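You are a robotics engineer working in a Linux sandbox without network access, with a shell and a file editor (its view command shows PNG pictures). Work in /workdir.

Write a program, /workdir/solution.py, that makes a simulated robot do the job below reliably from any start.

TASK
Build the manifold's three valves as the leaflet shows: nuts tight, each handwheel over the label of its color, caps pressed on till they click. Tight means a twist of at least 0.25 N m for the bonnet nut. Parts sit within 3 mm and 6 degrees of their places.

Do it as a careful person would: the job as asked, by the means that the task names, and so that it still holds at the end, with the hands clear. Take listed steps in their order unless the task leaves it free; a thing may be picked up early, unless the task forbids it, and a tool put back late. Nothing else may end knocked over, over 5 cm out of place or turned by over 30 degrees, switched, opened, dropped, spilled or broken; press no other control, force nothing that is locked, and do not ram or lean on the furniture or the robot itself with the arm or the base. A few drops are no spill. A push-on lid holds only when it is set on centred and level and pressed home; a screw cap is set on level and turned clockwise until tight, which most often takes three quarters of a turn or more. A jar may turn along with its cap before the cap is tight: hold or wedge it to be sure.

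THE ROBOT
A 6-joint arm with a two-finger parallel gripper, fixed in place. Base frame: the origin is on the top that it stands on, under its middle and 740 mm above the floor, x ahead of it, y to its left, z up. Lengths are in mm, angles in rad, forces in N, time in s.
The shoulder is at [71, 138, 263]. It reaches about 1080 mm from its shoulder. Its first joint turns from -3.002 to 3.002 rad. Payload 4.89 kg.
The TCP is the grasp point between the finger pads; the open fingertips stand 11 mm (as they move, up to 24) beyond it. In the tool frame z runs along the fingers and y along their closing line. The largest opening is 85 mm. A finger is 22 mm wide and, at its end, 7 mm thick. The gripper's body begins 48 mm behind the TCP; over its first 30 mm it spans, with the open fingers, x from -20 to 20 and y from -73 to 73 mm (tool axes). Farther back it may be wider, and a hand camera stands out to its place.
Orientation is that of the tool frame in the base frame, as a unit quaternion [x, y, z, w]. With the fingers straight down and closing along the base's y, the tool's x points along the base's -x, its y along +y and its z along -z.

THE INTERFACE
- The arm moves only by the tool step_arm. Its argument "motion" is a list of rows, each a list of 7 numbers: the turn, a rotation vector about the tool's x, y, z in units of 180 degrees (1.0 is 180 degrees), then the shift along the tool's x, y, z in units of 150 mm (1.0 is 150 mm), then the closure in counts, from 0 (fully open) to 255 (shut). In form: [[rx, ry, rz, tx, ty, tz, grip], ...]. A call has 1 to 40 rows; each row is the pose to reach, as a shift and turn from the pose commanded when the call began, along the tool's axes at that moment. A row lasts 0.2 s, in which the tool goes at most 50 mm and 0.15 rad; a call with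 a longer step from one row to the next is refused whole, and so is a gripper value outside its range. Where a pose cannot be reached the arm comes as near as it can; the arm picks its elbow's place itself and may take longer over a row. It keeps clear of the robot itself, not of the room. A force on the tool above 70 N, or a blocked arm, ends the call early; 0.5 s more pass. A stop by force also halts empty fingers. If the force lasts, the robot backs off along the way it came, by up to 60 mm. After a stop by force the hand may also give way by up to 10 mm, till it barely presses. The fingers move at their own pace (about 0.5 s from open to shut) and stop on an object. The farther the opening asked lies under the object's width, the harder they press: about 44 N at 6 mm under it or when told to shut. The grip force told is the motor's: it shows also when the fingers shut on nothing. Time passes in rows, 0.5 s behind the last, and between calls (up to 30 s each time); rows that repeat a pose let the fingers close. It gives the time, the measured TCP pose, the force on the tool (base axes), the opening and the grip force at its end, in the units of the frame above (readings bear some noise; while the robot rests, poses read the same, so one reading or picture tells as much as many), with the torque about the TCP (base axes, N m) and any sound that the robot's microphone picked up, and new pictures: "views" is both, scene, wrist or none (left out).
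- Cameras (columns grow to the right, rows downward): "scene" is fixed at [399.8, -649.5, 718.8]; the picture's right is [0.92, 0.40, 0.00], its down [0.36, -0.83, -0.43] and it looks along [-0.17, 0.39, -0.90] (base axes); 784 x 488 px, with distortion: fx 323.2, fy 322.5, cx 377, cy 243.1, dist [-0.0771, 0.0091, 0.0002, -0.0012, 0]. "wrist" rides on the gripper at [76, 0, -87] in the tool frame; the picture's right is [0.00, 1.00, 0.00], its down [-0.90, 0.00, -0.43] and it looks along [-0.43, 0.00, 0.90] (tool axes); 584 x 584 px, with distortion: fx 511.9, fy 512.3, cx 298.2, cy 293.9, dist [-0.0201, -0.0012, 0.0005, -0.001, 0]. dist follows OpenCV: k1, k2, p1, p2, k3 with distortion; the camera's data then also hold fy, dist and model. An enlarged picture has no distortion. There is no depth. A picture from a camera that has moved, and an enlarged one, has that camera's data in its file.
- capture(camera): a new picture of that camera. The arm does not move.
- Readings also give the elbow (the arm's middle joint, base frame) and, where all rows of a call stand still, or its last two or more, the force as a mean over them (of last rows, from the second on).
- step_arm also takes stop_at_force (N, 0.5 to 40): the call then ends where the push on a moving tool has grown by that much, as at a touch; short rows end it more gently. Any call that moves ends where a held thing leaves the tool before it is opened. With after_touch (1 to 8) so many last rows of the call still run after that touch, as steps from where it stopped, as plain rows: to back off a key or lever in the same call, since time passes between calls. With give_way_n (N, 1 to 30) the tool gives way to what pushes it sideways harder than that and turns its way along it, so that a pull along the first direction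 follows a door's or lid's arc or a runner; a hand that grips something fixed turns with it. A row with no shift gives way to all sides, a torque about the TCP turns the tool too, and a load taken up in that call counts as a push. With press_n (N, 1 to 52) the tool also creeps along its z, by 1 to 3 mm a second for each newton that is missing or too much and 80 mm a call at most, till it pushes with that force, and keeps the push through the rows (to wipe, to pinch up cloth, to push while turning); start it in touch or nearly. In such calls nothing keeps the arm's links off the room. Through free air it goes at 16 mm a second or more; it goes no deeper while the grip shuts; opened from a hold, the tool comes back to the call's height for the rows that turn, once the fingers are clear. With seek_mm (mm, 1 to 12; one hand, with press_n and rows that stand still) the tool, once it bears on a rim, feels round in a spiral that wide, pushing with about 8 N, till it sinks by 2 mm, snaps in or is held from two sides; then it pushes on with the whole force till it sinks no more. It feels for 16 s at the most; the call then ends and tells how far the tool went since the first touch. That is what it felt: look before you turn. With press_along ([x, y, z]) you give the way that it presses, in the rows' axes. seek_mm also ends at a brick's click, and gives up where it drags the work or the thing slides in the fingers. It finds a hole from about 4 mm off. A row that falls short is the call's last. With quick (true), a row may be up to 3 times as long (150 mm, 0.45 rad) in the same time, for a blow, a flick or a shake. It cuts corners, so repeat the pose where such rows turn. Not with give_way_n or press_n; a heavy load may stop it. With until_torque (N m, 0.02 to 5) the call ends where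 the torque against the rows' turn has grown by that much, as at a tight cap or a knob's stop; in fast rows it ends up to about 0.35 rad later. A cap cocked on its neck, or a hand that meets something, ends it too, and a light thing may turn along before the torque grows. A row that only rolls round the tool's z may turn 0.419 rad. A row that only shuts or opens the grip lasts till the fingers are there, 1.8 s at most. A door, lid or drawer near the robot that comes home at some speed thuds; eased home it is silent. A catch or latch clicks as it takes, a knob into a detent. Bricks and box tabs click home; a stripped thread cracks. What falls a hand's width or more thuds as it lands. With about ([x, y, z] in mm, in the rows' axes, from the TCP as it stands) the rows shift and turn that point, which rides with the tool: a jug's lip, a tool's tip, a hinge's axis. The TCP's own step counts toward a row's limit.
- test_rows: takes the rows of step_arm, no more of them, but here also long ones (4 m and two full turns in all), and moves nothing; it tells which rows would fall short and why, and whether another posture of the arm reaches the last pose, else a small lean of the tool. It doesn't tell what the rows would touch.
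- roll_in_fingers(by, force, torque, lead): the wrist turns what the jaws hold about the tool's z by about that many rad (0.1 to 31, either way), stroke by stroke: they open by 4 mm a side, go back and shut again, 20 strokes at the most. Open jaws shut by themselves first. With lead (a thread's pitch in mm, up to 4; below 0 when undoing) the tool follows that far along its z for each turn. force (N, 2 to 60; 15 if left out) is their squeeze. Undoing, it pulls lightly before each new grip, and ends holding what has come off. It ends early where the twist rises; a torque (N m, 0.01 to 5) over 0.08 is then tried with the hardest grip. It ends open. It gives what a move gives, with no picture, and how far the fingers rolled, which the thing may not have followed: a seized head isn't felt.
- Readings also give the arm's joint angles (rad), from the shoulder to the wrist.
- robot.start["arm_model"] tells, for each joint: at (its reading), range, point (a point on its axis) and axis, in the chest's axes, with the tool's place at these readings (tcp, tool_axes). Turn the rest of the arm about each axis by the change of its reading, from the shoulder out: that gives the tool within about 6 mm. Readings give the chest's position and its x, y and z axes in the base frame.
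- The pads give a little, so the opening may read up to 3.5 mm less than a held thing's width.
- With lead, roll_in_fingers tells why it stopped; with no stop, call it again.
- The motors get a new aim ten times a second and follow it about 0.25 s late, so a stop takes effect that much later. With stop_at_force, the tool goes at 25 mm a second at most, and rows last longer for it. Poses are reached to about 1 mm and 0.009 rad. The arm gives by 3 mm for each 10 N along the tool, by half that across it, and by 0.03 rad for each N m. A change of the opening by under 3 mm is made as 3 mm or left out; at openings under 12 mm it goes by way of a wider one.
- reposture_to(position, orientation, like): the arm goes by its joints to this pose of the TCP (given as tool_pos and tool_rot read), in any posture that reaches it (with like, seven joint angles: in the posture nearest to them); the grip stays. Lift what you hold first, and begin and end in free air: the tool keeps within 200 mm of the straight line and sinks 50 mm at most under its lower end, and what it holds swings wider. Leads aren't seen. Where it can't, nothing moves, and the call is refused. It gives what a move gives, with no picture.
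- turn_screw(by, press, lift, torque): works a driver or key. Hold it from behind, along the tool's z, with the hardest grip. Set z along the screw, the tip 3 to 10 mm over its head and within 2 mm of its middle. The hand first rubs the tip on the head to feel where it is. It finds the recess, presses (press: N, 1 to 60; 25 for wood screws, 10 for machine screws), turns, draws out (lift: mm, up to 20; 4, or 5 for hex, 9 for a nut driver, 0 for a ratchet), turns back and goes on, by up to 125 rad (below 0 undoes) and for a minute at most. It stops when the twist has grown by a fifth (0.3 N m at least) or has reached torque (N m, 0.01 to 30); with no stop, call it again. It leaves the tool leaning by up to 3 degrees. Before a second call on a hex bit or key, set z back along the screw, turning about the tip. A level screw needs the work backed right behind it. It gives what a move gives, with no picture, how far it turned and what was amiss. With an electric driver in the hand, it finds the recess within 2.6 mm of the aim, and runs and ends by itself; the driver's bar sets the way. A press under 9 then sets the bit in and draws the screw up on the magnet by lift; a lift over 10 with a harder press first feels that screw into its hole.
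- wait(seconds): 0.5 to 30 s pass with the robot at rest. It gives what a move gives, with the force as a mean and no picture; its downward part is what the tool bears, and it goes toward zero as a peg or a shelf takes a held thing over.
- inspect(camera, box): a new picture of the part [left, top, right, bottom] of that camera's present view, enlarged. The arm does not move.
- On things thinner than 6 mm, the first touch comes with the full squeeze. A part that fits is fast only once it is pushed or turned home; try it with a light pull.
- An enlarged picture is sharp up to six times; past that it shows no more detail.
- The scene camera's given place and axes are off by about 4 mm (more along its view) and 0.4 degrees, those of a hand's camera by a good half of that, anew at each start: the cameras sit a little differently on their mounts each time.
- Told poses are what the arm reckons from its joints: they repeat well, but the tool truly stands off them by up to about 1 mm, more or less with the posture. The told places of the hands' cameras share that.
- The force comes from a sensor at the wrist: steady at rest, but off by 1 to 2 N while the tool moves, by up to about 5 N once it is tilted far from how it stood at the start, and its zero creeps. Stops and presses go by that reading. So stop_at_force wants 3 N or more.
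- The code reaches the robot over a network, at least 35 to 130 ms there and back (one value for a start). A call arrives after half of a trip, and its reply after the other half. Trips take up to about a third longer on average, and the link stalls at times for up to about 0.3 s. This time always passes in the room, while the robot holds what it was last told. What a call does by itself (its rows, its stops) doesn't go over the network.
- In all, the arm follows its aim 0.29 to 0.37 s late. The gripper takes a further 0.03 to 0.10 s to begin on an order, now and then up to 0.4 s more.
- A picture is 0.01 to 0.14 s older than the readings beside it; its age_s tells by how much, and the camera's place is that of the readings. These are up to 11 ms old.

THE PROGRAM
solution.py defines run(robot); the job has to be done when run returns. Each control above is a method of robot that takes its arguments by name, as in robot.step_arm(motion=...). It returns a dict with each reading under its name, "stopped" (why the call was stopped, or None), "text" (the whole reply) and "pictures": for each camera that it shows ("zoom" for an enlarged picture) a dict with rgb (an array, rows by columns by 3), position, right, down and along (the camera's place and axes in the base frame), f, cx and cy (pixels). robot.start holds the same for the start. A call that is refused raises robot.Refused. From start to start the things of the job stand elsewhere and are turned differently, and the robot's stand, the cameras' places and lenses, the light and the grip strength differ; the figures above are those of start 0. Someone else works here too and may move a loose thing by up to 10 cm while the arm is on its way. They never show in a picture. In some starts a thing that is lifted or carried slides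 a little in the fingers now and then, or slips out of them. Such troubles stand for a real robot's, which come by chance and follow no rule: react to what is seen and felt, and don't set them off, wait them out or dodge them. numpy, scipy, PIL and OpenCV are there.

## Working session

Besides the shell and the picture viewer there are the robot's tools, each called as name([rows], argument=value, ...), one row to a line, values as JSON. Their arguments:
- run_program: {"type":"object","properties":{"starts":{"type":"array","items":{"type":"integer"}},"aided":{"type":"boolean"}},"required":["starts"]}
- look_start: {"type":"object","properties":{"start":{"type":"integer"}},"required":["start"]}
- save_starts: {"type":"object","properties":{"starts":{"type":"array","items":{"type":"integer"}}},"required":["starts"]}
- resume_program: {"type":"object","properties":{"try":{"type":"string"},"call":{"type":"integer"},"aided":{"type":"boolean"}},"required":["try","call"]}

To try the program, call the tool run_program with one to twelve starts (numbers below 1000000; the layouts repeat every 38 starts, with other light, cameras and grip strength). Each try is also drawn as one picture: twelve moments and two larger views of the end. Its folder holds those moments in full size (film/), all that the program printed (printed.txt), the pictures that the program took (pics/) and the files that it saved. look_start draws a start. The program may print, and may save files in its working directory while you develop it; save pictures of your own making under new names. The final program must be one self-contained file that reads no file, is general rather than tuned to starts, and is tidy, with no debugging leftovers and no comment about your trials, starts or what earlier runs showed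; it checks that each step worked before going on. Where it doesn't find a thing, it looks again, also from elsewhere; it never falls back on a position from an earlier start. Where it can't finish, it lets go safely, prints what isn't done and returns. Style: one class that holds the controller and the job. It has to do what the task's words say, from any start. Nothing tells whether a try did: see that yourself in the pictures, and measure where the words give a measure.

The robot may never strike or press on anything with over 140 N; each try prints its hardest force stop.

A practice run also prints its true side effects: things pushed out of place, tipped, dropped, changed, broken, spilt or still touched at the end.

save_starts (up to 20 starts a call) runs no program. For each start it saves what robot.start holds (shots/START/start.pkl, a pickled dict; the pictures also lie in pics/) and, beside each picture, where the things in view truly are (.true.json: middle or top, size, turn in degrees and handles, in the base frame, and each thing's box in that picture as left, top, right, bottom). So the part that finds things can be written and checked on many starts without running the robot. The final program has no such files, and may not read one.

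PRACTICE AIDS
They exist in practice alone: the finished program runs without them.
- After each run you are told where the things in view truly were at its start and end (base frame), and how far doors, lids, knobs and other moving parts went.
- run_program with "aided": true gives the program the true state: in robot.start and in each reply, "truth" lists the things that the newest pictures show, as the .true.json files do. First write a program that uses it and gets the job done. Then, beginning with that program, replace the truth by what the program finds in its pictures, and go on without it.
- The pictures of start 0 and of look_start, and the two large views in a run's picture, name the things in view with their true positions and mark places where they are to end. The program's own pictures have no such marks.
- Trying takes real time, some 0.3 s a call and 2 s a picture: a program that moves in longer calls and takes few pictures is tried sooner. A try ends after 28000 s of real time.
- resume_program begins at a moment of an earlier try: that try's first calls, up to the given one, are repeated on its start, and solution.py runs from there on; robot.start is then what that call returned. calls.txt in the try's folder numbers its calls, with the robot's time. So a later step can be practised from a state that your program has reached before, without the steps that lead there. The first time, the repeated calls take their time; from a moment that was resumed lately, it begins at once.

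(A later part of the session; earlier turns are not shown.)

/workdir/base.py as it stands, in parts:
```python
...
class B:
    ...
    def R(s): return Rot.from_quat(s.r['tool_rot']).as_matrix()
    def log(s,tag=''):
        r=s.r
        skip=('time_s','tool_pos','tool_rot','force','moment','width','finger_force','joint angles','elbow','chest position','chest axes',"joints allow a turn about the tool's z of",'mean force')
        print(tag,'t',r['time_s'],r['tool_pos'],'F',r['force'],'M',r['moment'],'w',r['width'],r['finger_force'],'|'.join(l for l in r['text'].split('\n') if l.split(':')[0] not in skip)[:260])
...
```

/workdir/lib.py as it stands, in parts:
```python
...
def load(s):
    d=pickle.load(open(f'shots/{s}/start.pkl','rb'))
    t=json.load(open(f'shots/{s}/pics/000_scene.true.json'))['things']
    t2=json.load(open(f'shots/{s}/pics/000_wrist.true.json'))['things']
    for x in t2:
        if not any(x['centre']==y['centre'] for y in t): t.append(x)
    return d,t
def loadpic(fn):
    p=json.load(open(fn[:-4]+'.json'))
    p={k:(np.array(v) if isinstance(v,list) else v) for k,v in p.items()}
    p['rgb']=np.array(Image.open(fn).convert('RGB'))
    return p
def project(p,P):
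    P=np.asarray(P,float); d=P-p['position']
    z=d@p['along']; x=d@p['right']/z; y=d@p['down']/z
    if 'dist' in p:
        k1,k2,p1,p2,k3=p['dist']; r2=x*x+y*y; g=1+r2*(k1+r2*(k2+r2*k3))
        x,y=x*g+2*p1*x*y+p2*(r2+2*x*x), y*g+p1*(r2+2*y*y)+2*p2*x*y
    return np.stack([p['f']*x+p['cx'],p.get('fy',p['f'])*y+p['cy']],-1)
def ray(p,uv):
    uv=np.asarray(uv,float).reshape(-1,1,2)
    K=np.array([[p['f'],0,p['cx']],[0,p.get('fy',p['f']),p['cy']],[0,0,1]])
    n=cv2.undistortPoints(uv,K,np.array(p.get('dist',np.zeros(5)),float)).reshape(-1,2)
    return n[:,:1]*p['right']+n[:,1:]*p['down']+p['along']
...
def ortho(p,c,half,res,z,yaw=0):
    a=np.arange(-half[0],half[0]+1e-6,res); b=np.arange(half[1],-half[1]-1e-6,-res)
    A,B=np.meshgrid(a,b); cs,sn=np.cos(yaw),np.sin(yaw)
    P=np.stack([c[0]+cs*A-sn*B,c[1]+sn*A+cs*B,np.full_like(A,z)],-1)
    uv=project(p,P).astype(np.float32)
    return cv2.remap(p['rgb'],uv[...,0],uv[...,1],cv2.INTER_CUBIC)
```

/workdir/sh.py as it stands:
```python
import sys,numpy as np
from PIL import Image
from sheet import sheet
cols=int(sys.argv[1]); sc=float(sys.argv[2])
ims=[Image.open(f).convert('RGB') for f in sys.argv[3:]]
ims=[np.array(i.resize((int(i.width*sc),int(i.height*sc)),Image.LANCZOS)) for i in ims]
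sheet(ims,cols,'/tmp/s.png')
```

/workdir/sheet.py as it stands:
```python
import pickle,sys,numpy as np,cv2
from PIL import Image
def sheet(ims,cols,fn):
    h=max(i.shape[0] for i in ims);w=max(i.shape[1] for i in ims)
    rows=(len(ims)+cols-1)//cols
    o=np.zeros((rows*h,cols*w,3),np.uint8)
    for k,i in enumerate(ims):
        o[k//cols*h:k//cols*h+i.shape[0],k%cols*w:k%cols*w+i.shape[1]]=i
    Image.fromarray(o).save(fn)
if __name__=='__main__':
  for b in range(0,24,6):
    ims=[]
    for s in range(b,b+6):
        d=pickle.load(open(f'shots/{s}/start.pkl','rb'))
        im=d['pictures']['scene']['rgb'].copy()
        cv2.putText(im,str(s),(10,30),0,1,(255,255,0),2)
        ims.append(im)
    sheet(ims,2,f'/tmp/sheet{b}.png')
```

View /tmp/s.png

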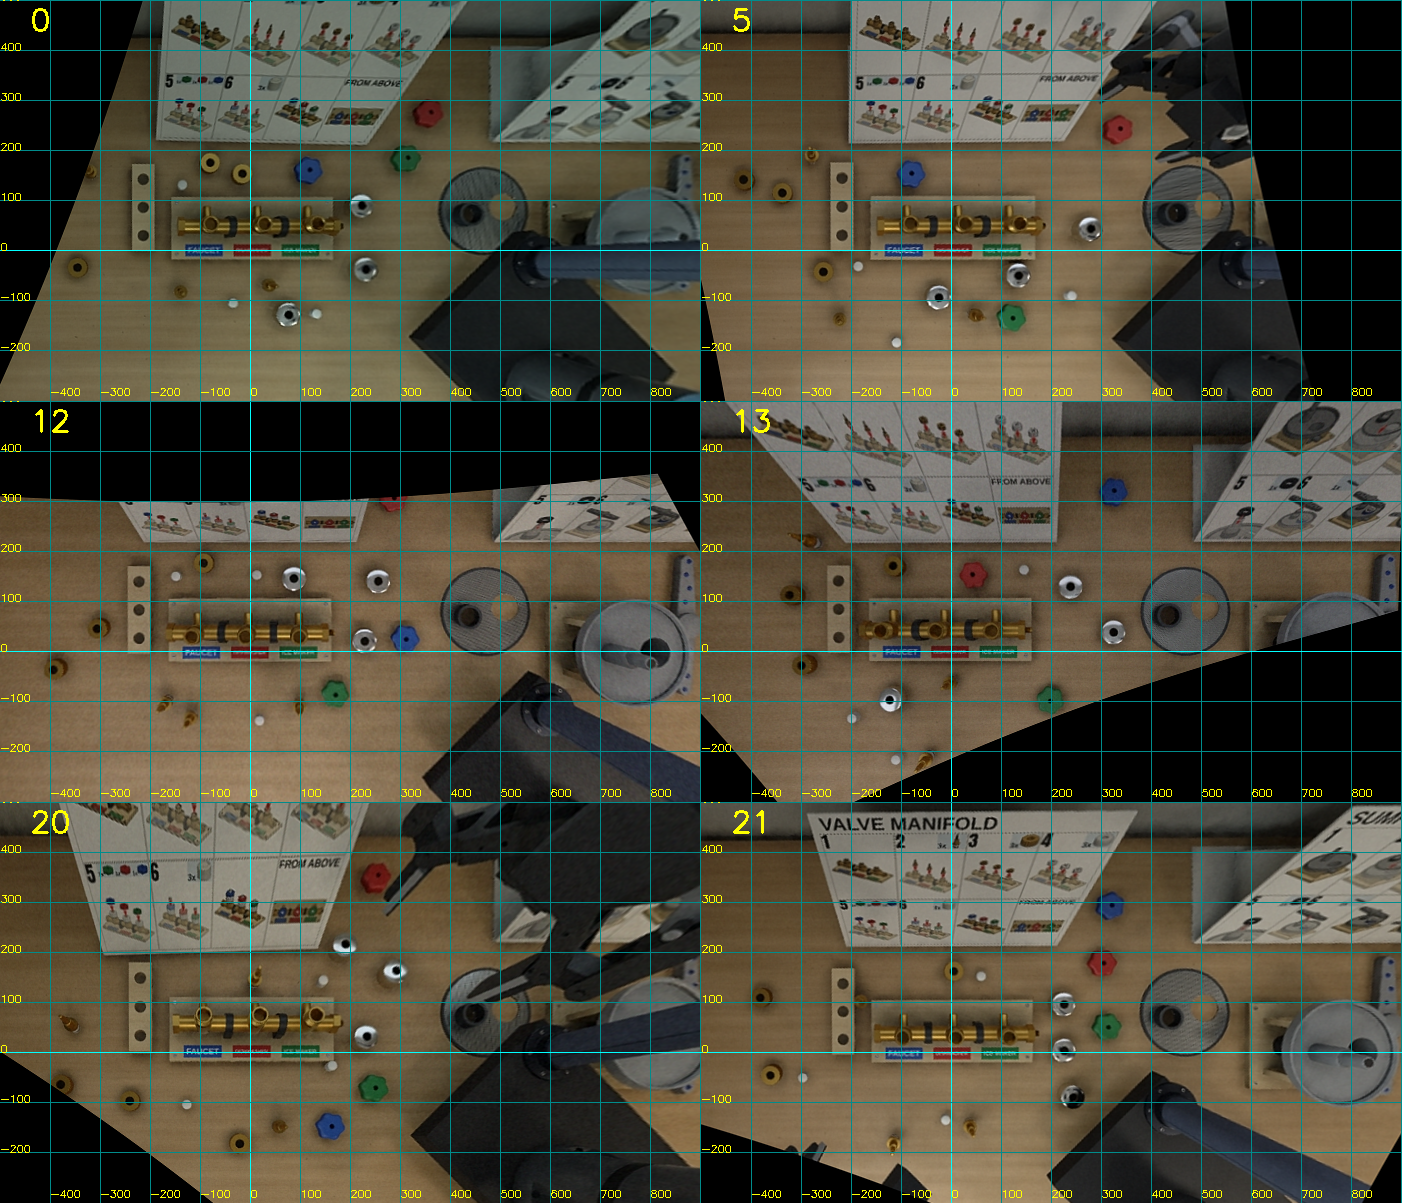

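```bash
cd /workdir; python3 sh.py 2 1 shots/{24,25,26,27}/pics/000_scene.png; python3 -c "
from lib import *
d,t=load(26)
for x in t: print(x['name'],x['centre'],x.get('box'))
print(d['joint angles'])
for s in range(28):
    d,t=load(s); m=d['arm_model']; print(s,np.round(m['at'],2),m['point'][0],m['range'][1] if s<2 else '')
"
```

```text
valve cartridge [419.0, -90.0, 32.0] [561, 412, 574, 435]
chrome cover [184.0, -73.0, 11.0] [660, 474, 693, 507]
blue handwheel [81.0, -384.0, 8.0] [707, 409, 737, 433]
valve cartridge [464.0, -39.0, 32.0] [537, 416, 550, 439]
chrome cover [434.0, -315.0, 11.0] [570, 368, 589, 386]
red handwheel [179.0, -291.0, 8.0] [666, 414, 693, 438]
valve cartridge [423.0, 16.0, 32.0] [546, 441, 560, 465]
chrome cover [296.0, -309.0, 11.0] [619, 390, 642, 409]
green handwheel [319.0, 12.0, 8.0] [586, 471, 617, 499]
bonnet nut [742.0, -176.0, 8.0] [462, 351, 474, 364]
stem cap [682.0, -62.0, 8.0] [464, 382, 471, 391]
bonnet nut [588.0, 7.0, 8.0] [480, 411, 497, 428]
bonnet nut [652.0, -192.0, 8.0] [489, 361, 503, 374]
stem cap [167.0, -181.0, 8.0] [679, 453, 691, 465]
[-0.024, -0.152, 0.0, 2.084, 1.934, 1.571, -0.023]
0 [-0.08  0.16  0.    1.63  1.8   1.57 -0.08] [60.0, 0.0, 0.0] [-1.65806, 1.95477]
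1 [-0.13  0.15  0.    1.65  1.8   1.57 -0.13] [60.0, 0.0, 0.0] [-1.65806, 1.95477]
2 [-1.6  -0.16  0.    1.93  1.77  1.57 -1.6 ] [60.0, 0.0, 0.0] 
3 [-0.98 -0.24  0.    2.    1.76  1.57 -0.98] [60.0, 0.0, 0.0] 
4 [-0.81 -0.1   0.    1.99  1.89  1.57 -0.81] [60.0, 0.0, 0.0] 
5 [-1.82  0.1   0.    1.79  1.89  1.57 -1.82] [60.0, 0.0, 0.0] 
6 [-0.23  0.12  0.    1.68  1.8   1.57 -0.23] [60.0, 0.0, 0.0] 
7 [-1.38  0.25  0.    1.71  1.95  1.57 -1.38] [60.0, 0.0, 0.0] 
8 [-1.36  0.03  0.    1.93  1.96  1.57 -1.36] [60.0, 0.0, 0.0] 
9 [-0.11  0.15  0.    1.65  1.8   1.57 -0.11] [60.0, 0.0, 0.0] 
10 [0.54 0.08 0.   1.75 1.83 1.57 0.54] [60.0, 0.0, 0.0] 
11 [-0.25  0.11  0.    1.69  1.81  1.57 -0.24] [60.0, 0.0, 0.0] 
12 [-0.86  0.05  0.    1.71  1.76  1.57 -0.86] [60.0, 0.0, 0.0] 
13 [-0.77  0.21  0.    1.72  1.93  1.57 -0.77] [60.0, 0.0, 0.0] 
14 [-0.83  0.03  0.    1.87  1.9   1.57 -0.83] [60.0, 0.0, 0.0] 
15 [-1.91 -0.05  0.    1.78  1.74  1.57 -1.91] [60.0, 0.0, 0.0] 
16 [-1.32 -0.06  0.    1.95  1.88  1.57 -1.32] [60.0, 0.0, 0.0] 
17 [-1.14 -0.26  0.    2.09  1.83  1.57 -1.14] [60.0, 0.0, 0.0] 
18 [-1.2  -0.07  0.    1.95  1.87  1.57 -1.2 ] [60.0, 0.0, 0.0] 
19 [-1.51 -0.18  0.    2.    1.81  1.57 -1.51] [60.0, 0.0, 0.0] 
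20 [-1.6  -0.05  0.    1.86  1.81  1.57 -1.6 ] [60.0, 0.0, 0.0] 
21 [-1.47  0.18  0.    1.56  1.73  1.57 -1.47] [60.0, 0.0, 0.0] 
22 [-1.55  0.2   0.    1.63  1.82  1.57 -1.55] [60.0, 0.0, 0.0] 
23 [-0.22  0.02  0.    1.96  1.97  1.57 -0.22] [60.0, 0.0, 0.0] 
24 [-1.44 -0.04  0.    2.04  2.    1.57 -1.44] [60.0, 0.0, 0.0] 
25 [-1.75  0.04  0.    1.92  1.96  1.57 -1.75] [60.0, 0.0, 0.0] 
26 [-0.02 -0.15  0.    2.08  1.93  1.57 -0.02] [60.0, 0.0, 0.0] 
27 [0.65 0.14 0.   1.68 1.82 1.57 0.65] [60.0, 0.0, 0.0] 
```

View /tmp/s.png

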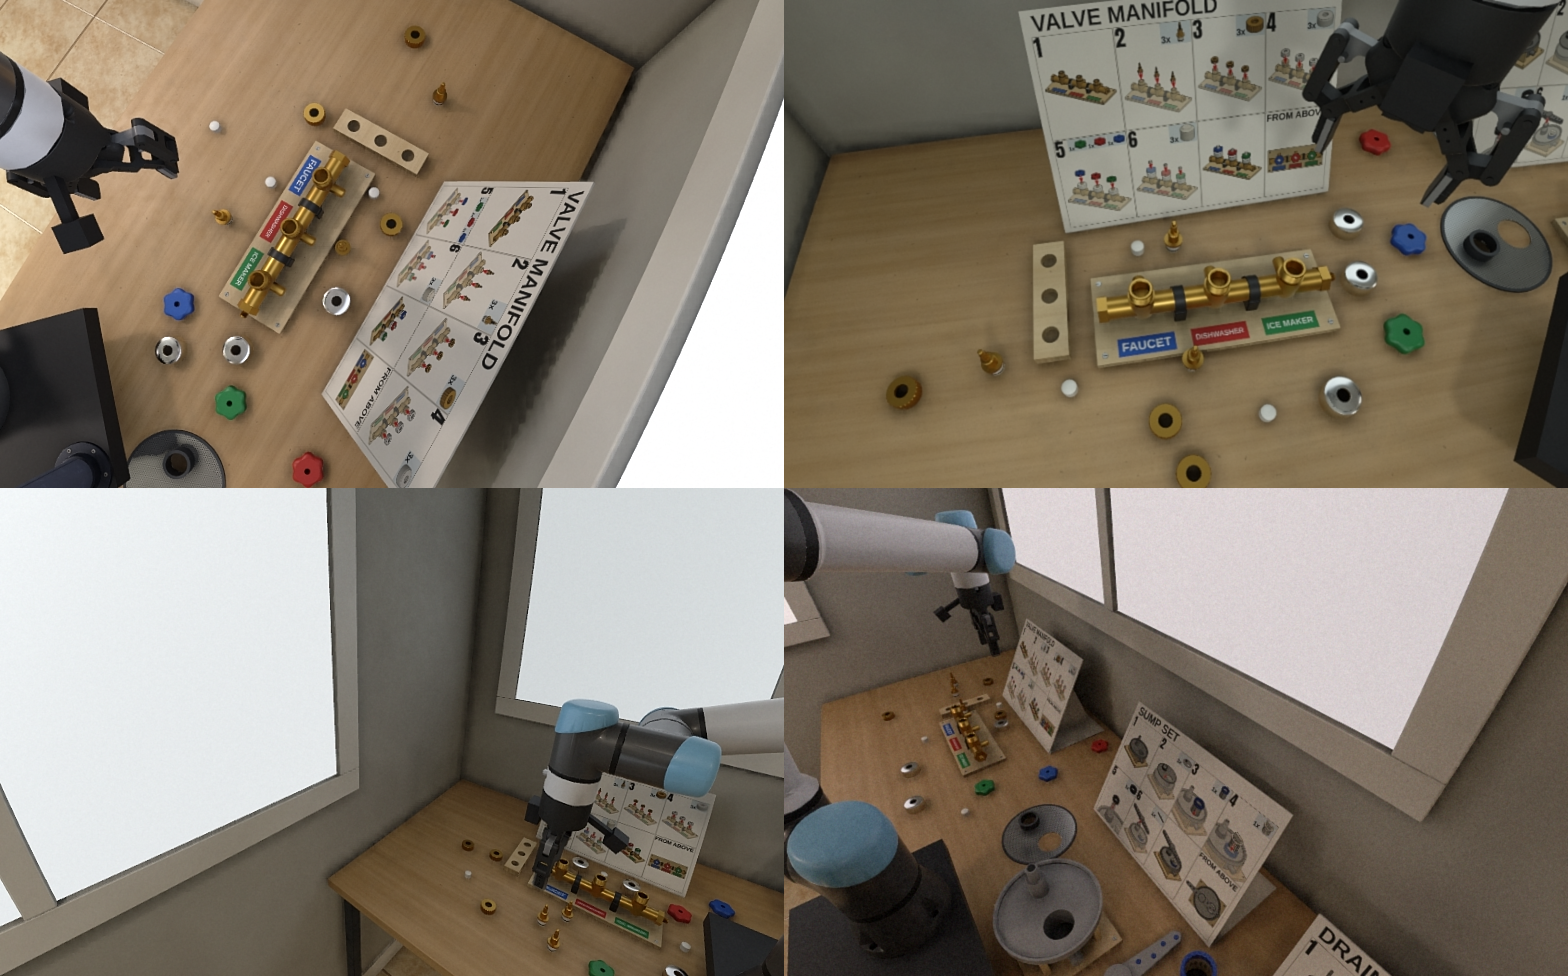

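```bash
cd /workdir; cat > ov.py <<'E'
from lib import *
from sheet import sheet
from scipy.spatial.transform import Rotation as Rot
def tip(w): return np.interp(w,[0,16,32,42,52,65,85],[24,23.9,23.1,22,20.4,17.4,10.6])
def hand(w):
    t=tip(w); o=[]
    for s in(-1,1):
        o+=[(x,s*(w/2+3.5),t-z,4.5) for x in(-7,0,7) for z in(4.5,12)]
        o+=[(x,s*(w/2+8),t-z,8) for x in(-4,4) for z in(24,36)]
        o+=[(x,s*(w/2+17),t-52,14) for x in(-6,6)]
        o+=[(0,s*(w/8+44),-66,20)]
    o+=[(0,0,-z,43) for z in(92,125,160,200,242,262)]
    o+=[(84,0,-103,28),(52,0,-125,16)]
    return np.array(o,float)
ims=[]
for s in (7,20,16,18,23,26):
    d,t=load(s); p=d['pictures']['scene']; im=np.clip(p['rgb']*1.5,0,255).astype(np.uint8)
    P=np.array(d['tool_pos']); R=Rot.from_quat(d['tool_rot']).as_matrix()
    h=hand(85); S=[(*(P+R@x[:3]),x[3]) for x in h]
    pt=np.array(d['arm_model']['point'])+d['chest position']; n=np.array(d['arm_model']['axis'][1])
    def cap(a,b,r,k): return [(*(a+(b-a)*u),r) for u in np.linspace(0,1,k)]
    e=(pt[6]-pt[5])/100
    S+=cap(pt[5]-15*e,pt[6],43,3)+cap(pt[4]-20*n,pt[5],43,4)+cap(pt[3],pt[4],43,7)+cap(pt[1],pt[3]+131*n,58,5)+cap(pt[0]-[0,0,130],pt[0],65,3)
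    for x in S:
        z=(np.array(x[:3])-p['position'])@p['along']
        if z>100:
            uv=project(p,x[:3])
            if abs(uv).max()<1200: cv2.circle(im,tuple(uv.astype(int)),int(x[3]*p['f']/z),(0,255,0),1)
    for z in (78,100):
        c=np.array([[-140,-130,z],[140,-130,z],[140,130,z],[-140,130,z],[-140,-130,z]],float)
        c=np.concatenate([np.linspace(c[i],c[i+1],10) for i in range(4)])
        cv2.polylines(im,[project(p,c).astype(int)],False,(255,0,0) if z==100 else (255,255,0),1)
    ims.append(im)
sheet(ims,2,'/tmp/s.png')
# plate corner triangulation
def tri(obs):
    A=np.zeros((3,3));b=np.zeros(3)
    for s,uv in obs:
        p=load(s)[0]['pictures']['scene']; r=ray(p,uv)[0]; r/=np.linalg.norm(r); M=np.eye(3)-np.outer(r,r); A+=M; b+=M@p['position']
    return np.linalg.solve(A,b).round()
print('pole foot',tri([(0,(281,128)),(19,(203,192)),(21,(620,323)),(23,(145,220)),(20,(575,160)),(6,(205,378)),(12,(178,268))]))
print('corner +x-y',tri([(0,(357,166)),(19,(328,168)),(21,(557,423)),(23,(304,140)),(20,(563,265)),(6,(242,259))][:2]+[(21,(557,423)),(6,(242,259))]))
E
python3 ov.py
```

```text
pole foot [ -81. -178.  103.]
corner +x-y [ 146. -207.   80.]
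```

View /tmp/s.png

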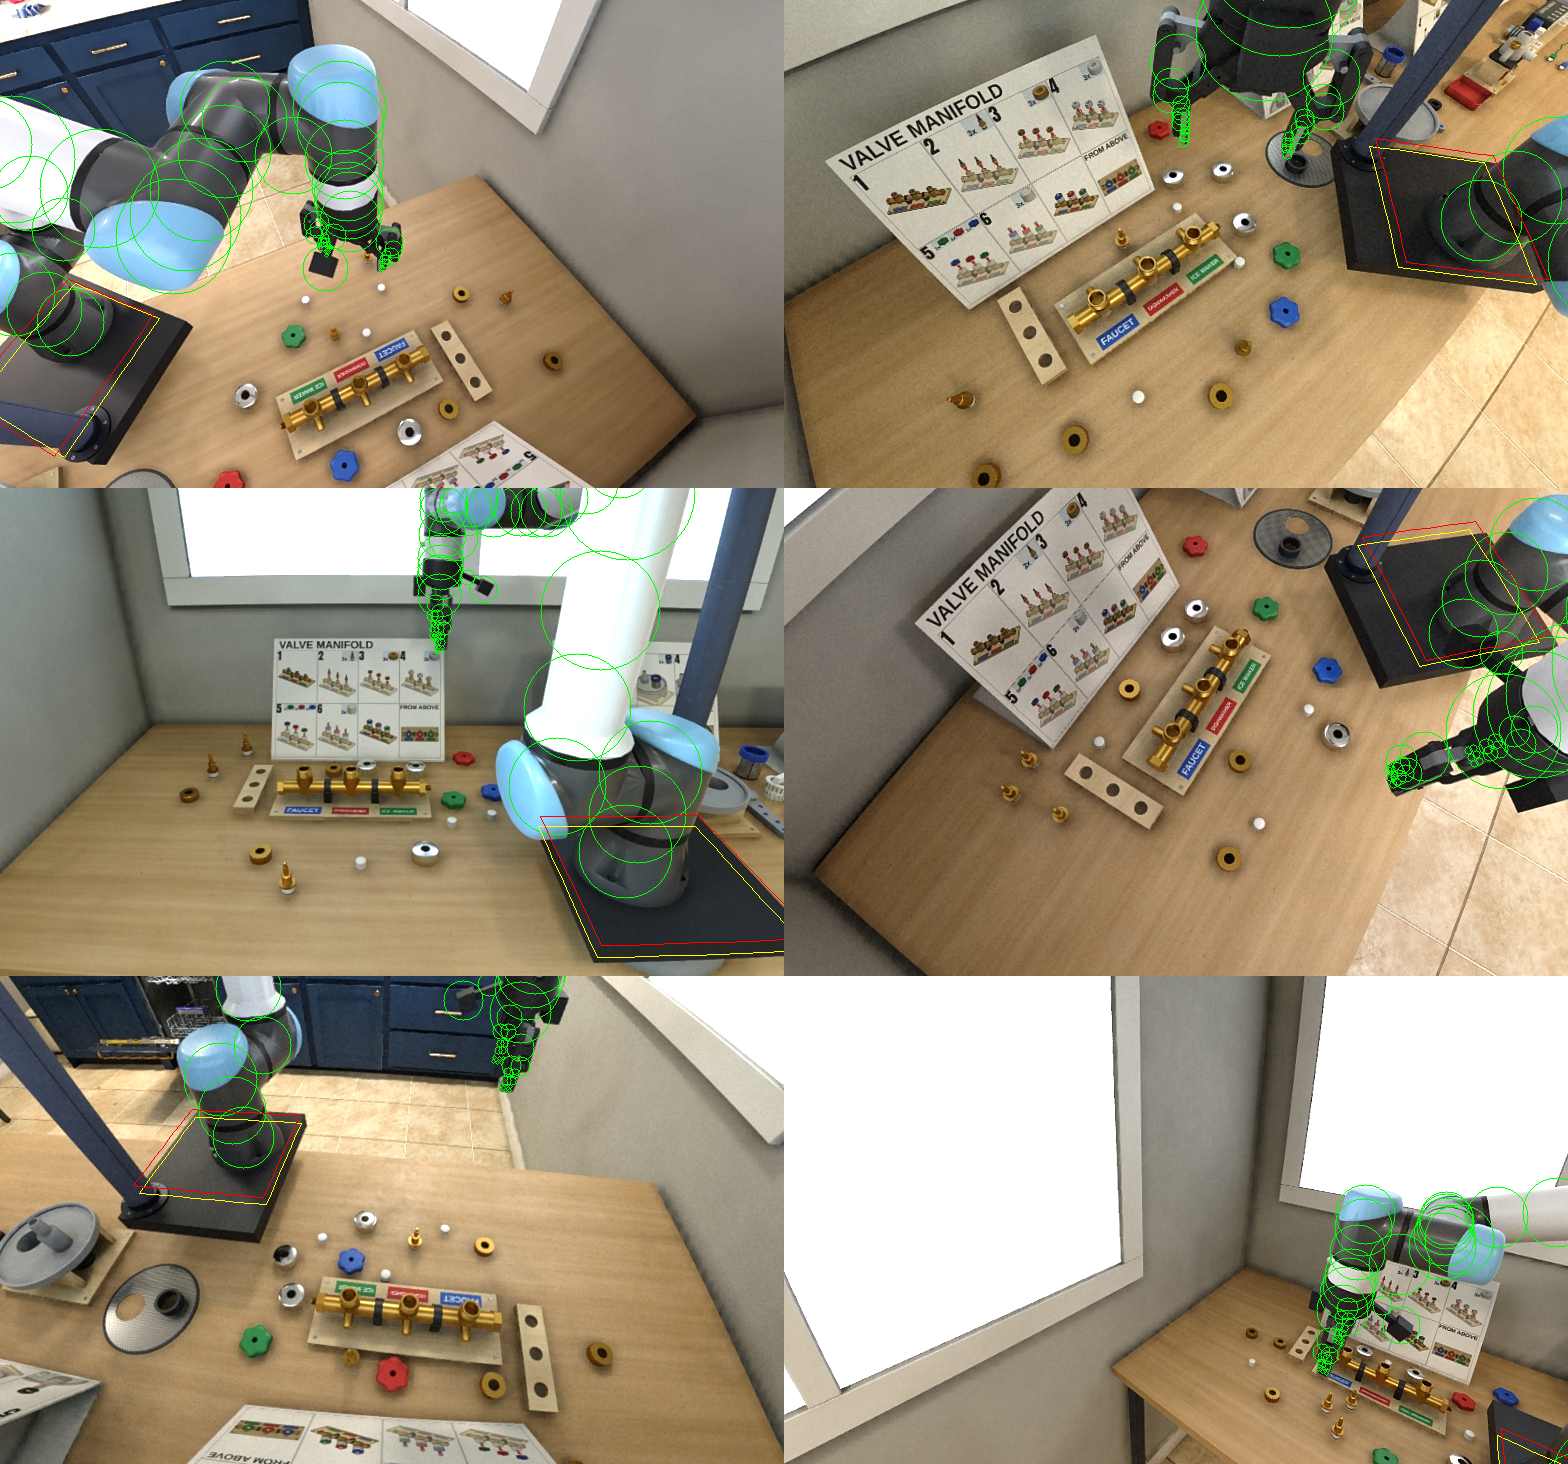

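```bash
mkdir -p /workdir/src; cd /workdir; cat > m1.py <<'E'
from lib import *
import glob
# label / neck geometry from the roll views of start 13 (mean of opposite views cancels the camera error)
ims=[]
for f in ('056','063'):
    p=loadpic(f'runs/007_start13/pics/{f}_wrist.png')
    im=ortho(p,(194,-619),(170,90),.25,12,np.radians(135)).copy()
    for x in range(-160,161,10): cv2.line(im,((x+170)*4,0),((x+170)*4,720),(0,255,255) if x%50==0 else (0,110,110),1)
    for y in range(-90,91,10): cv2.line(im,(0,(90-y)*4),(1360,(90-y)*4),(0,255,255) if y%50==0 else (0,110,110),1)
    ims.append(im[::1])
from sheet import sheet
sheet(ims,1,'/tmp/s.png')
E
python3 m1.py
```

```text
Traceback (most recent call last):
  File "/workdir/m1.py", line 6, in <module>
    p=loadpic(f'runs/007_start13/pics/{f}_wrist.png')
  File "/workdir/lib.py", line 11, in loadpic
    p=json.load(open(fn[:-4]+'.json'))
                ~~~~^^^^^^^^^^^^^^^^^
FileNotFoundError: [Errno 2] No such file or directory: 'runs/007_start13/pics/056_wrist.json'
```

View /tmp/s.png

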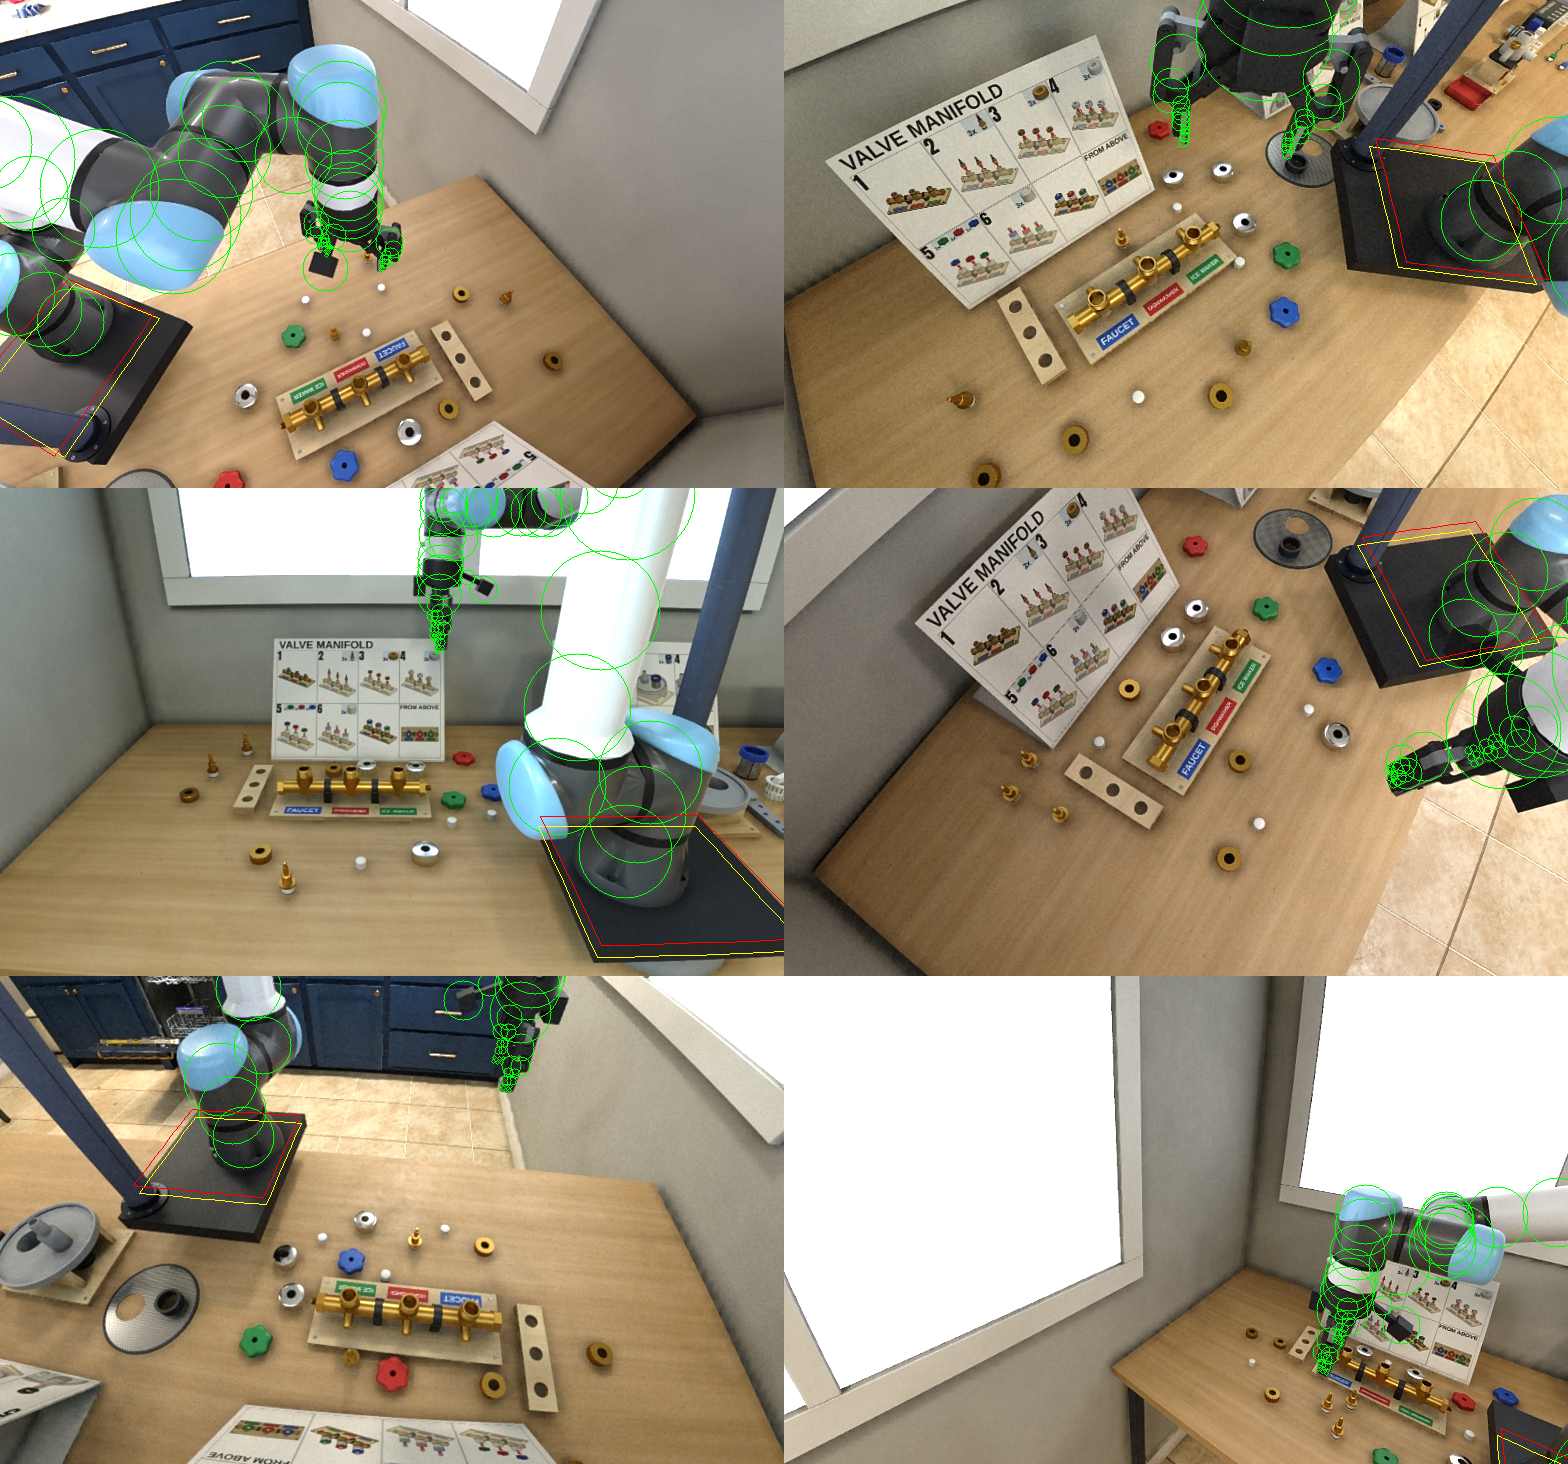

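```bash
cd /workdir; cat > m1.py <<'E'
from lib import *
import glob
for f in sorted(glob.glob('runs/007_start13/pics/*_wrist.png'))[1:5]+sorted(glob.glob('runs/004_start13/pics/005_zoom.png')):
    p=loadpic(f)
    im=ortho(p,(194,-619),(170,90),.25,12,np.radians(135)).astype(float)+3
    u=np.log(im[...,0]/im[...,1]); v=np.log(im[...,2]/im[...,1])
    out=[]
    for k,m in (('r',(u>.75)&(v>-.25)),('g',u<-.4)),:
        pass
    for k,m in (('r',(u>.75)&(v>-.25)),('g',(u<-.4)&(v<0)),('b',(v>.4)&(u<-.2))):
        cs,_=cv2.findContours(m.astype(np.uint8),cv2.RETR_EXTERNAL,1)
        for c in cs:
            if cv2.contourArea(c)>8000:
                x,y,w,h=cv2.boundingRect(c); out.append((k,(x+w/2)/4-170,90-(y+h/2)/4,w/4,h/4))
    print(f[-14:],out)
E
sed -i '/for k,m in ((.r.,(u>.75)&(v>-.25)),(.g.,u<-.4)),:/,+1d' m1.py; python3 m1.py
```

```text
/055_wrist.png [('r', 1.625, -41.625, 72.75, 23.25), ('g', 77.75, -41.875, 36.5, 23.25), ('b', -92.5, -41.25, 72.0, 23.0)]
/059_wrist.png [('r', 0.375, -47.375, 72.75, 23.25), ('g', 94.625, -47.625, 72.75, 23.25), ('b', -93.875, -47.0, 72.75, 23.0)]
/063_wrist.png [('r', -5.375, -46.25, 72.25, 23.0), ('g', 88.625, -46.5, 71.75, 23.0), ('b', -82.25, -46.0, 38.0, 23.0)]
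/067_wrist.png [('r', -3.875, -40.5, 72.25, 22.5), ('g', 90.125, -40.625, 72.25, 22.75), ('b', -98.25, -40.25, 72.5, 22.5)]
s/005_zoom.png [('r', -0.625, -43.875, 73.25, 23.75), ('g', 93.875, -44.0, 73.25, 23.5), ('b', -95.125, -43.875, 72.75, 23.25)]
```

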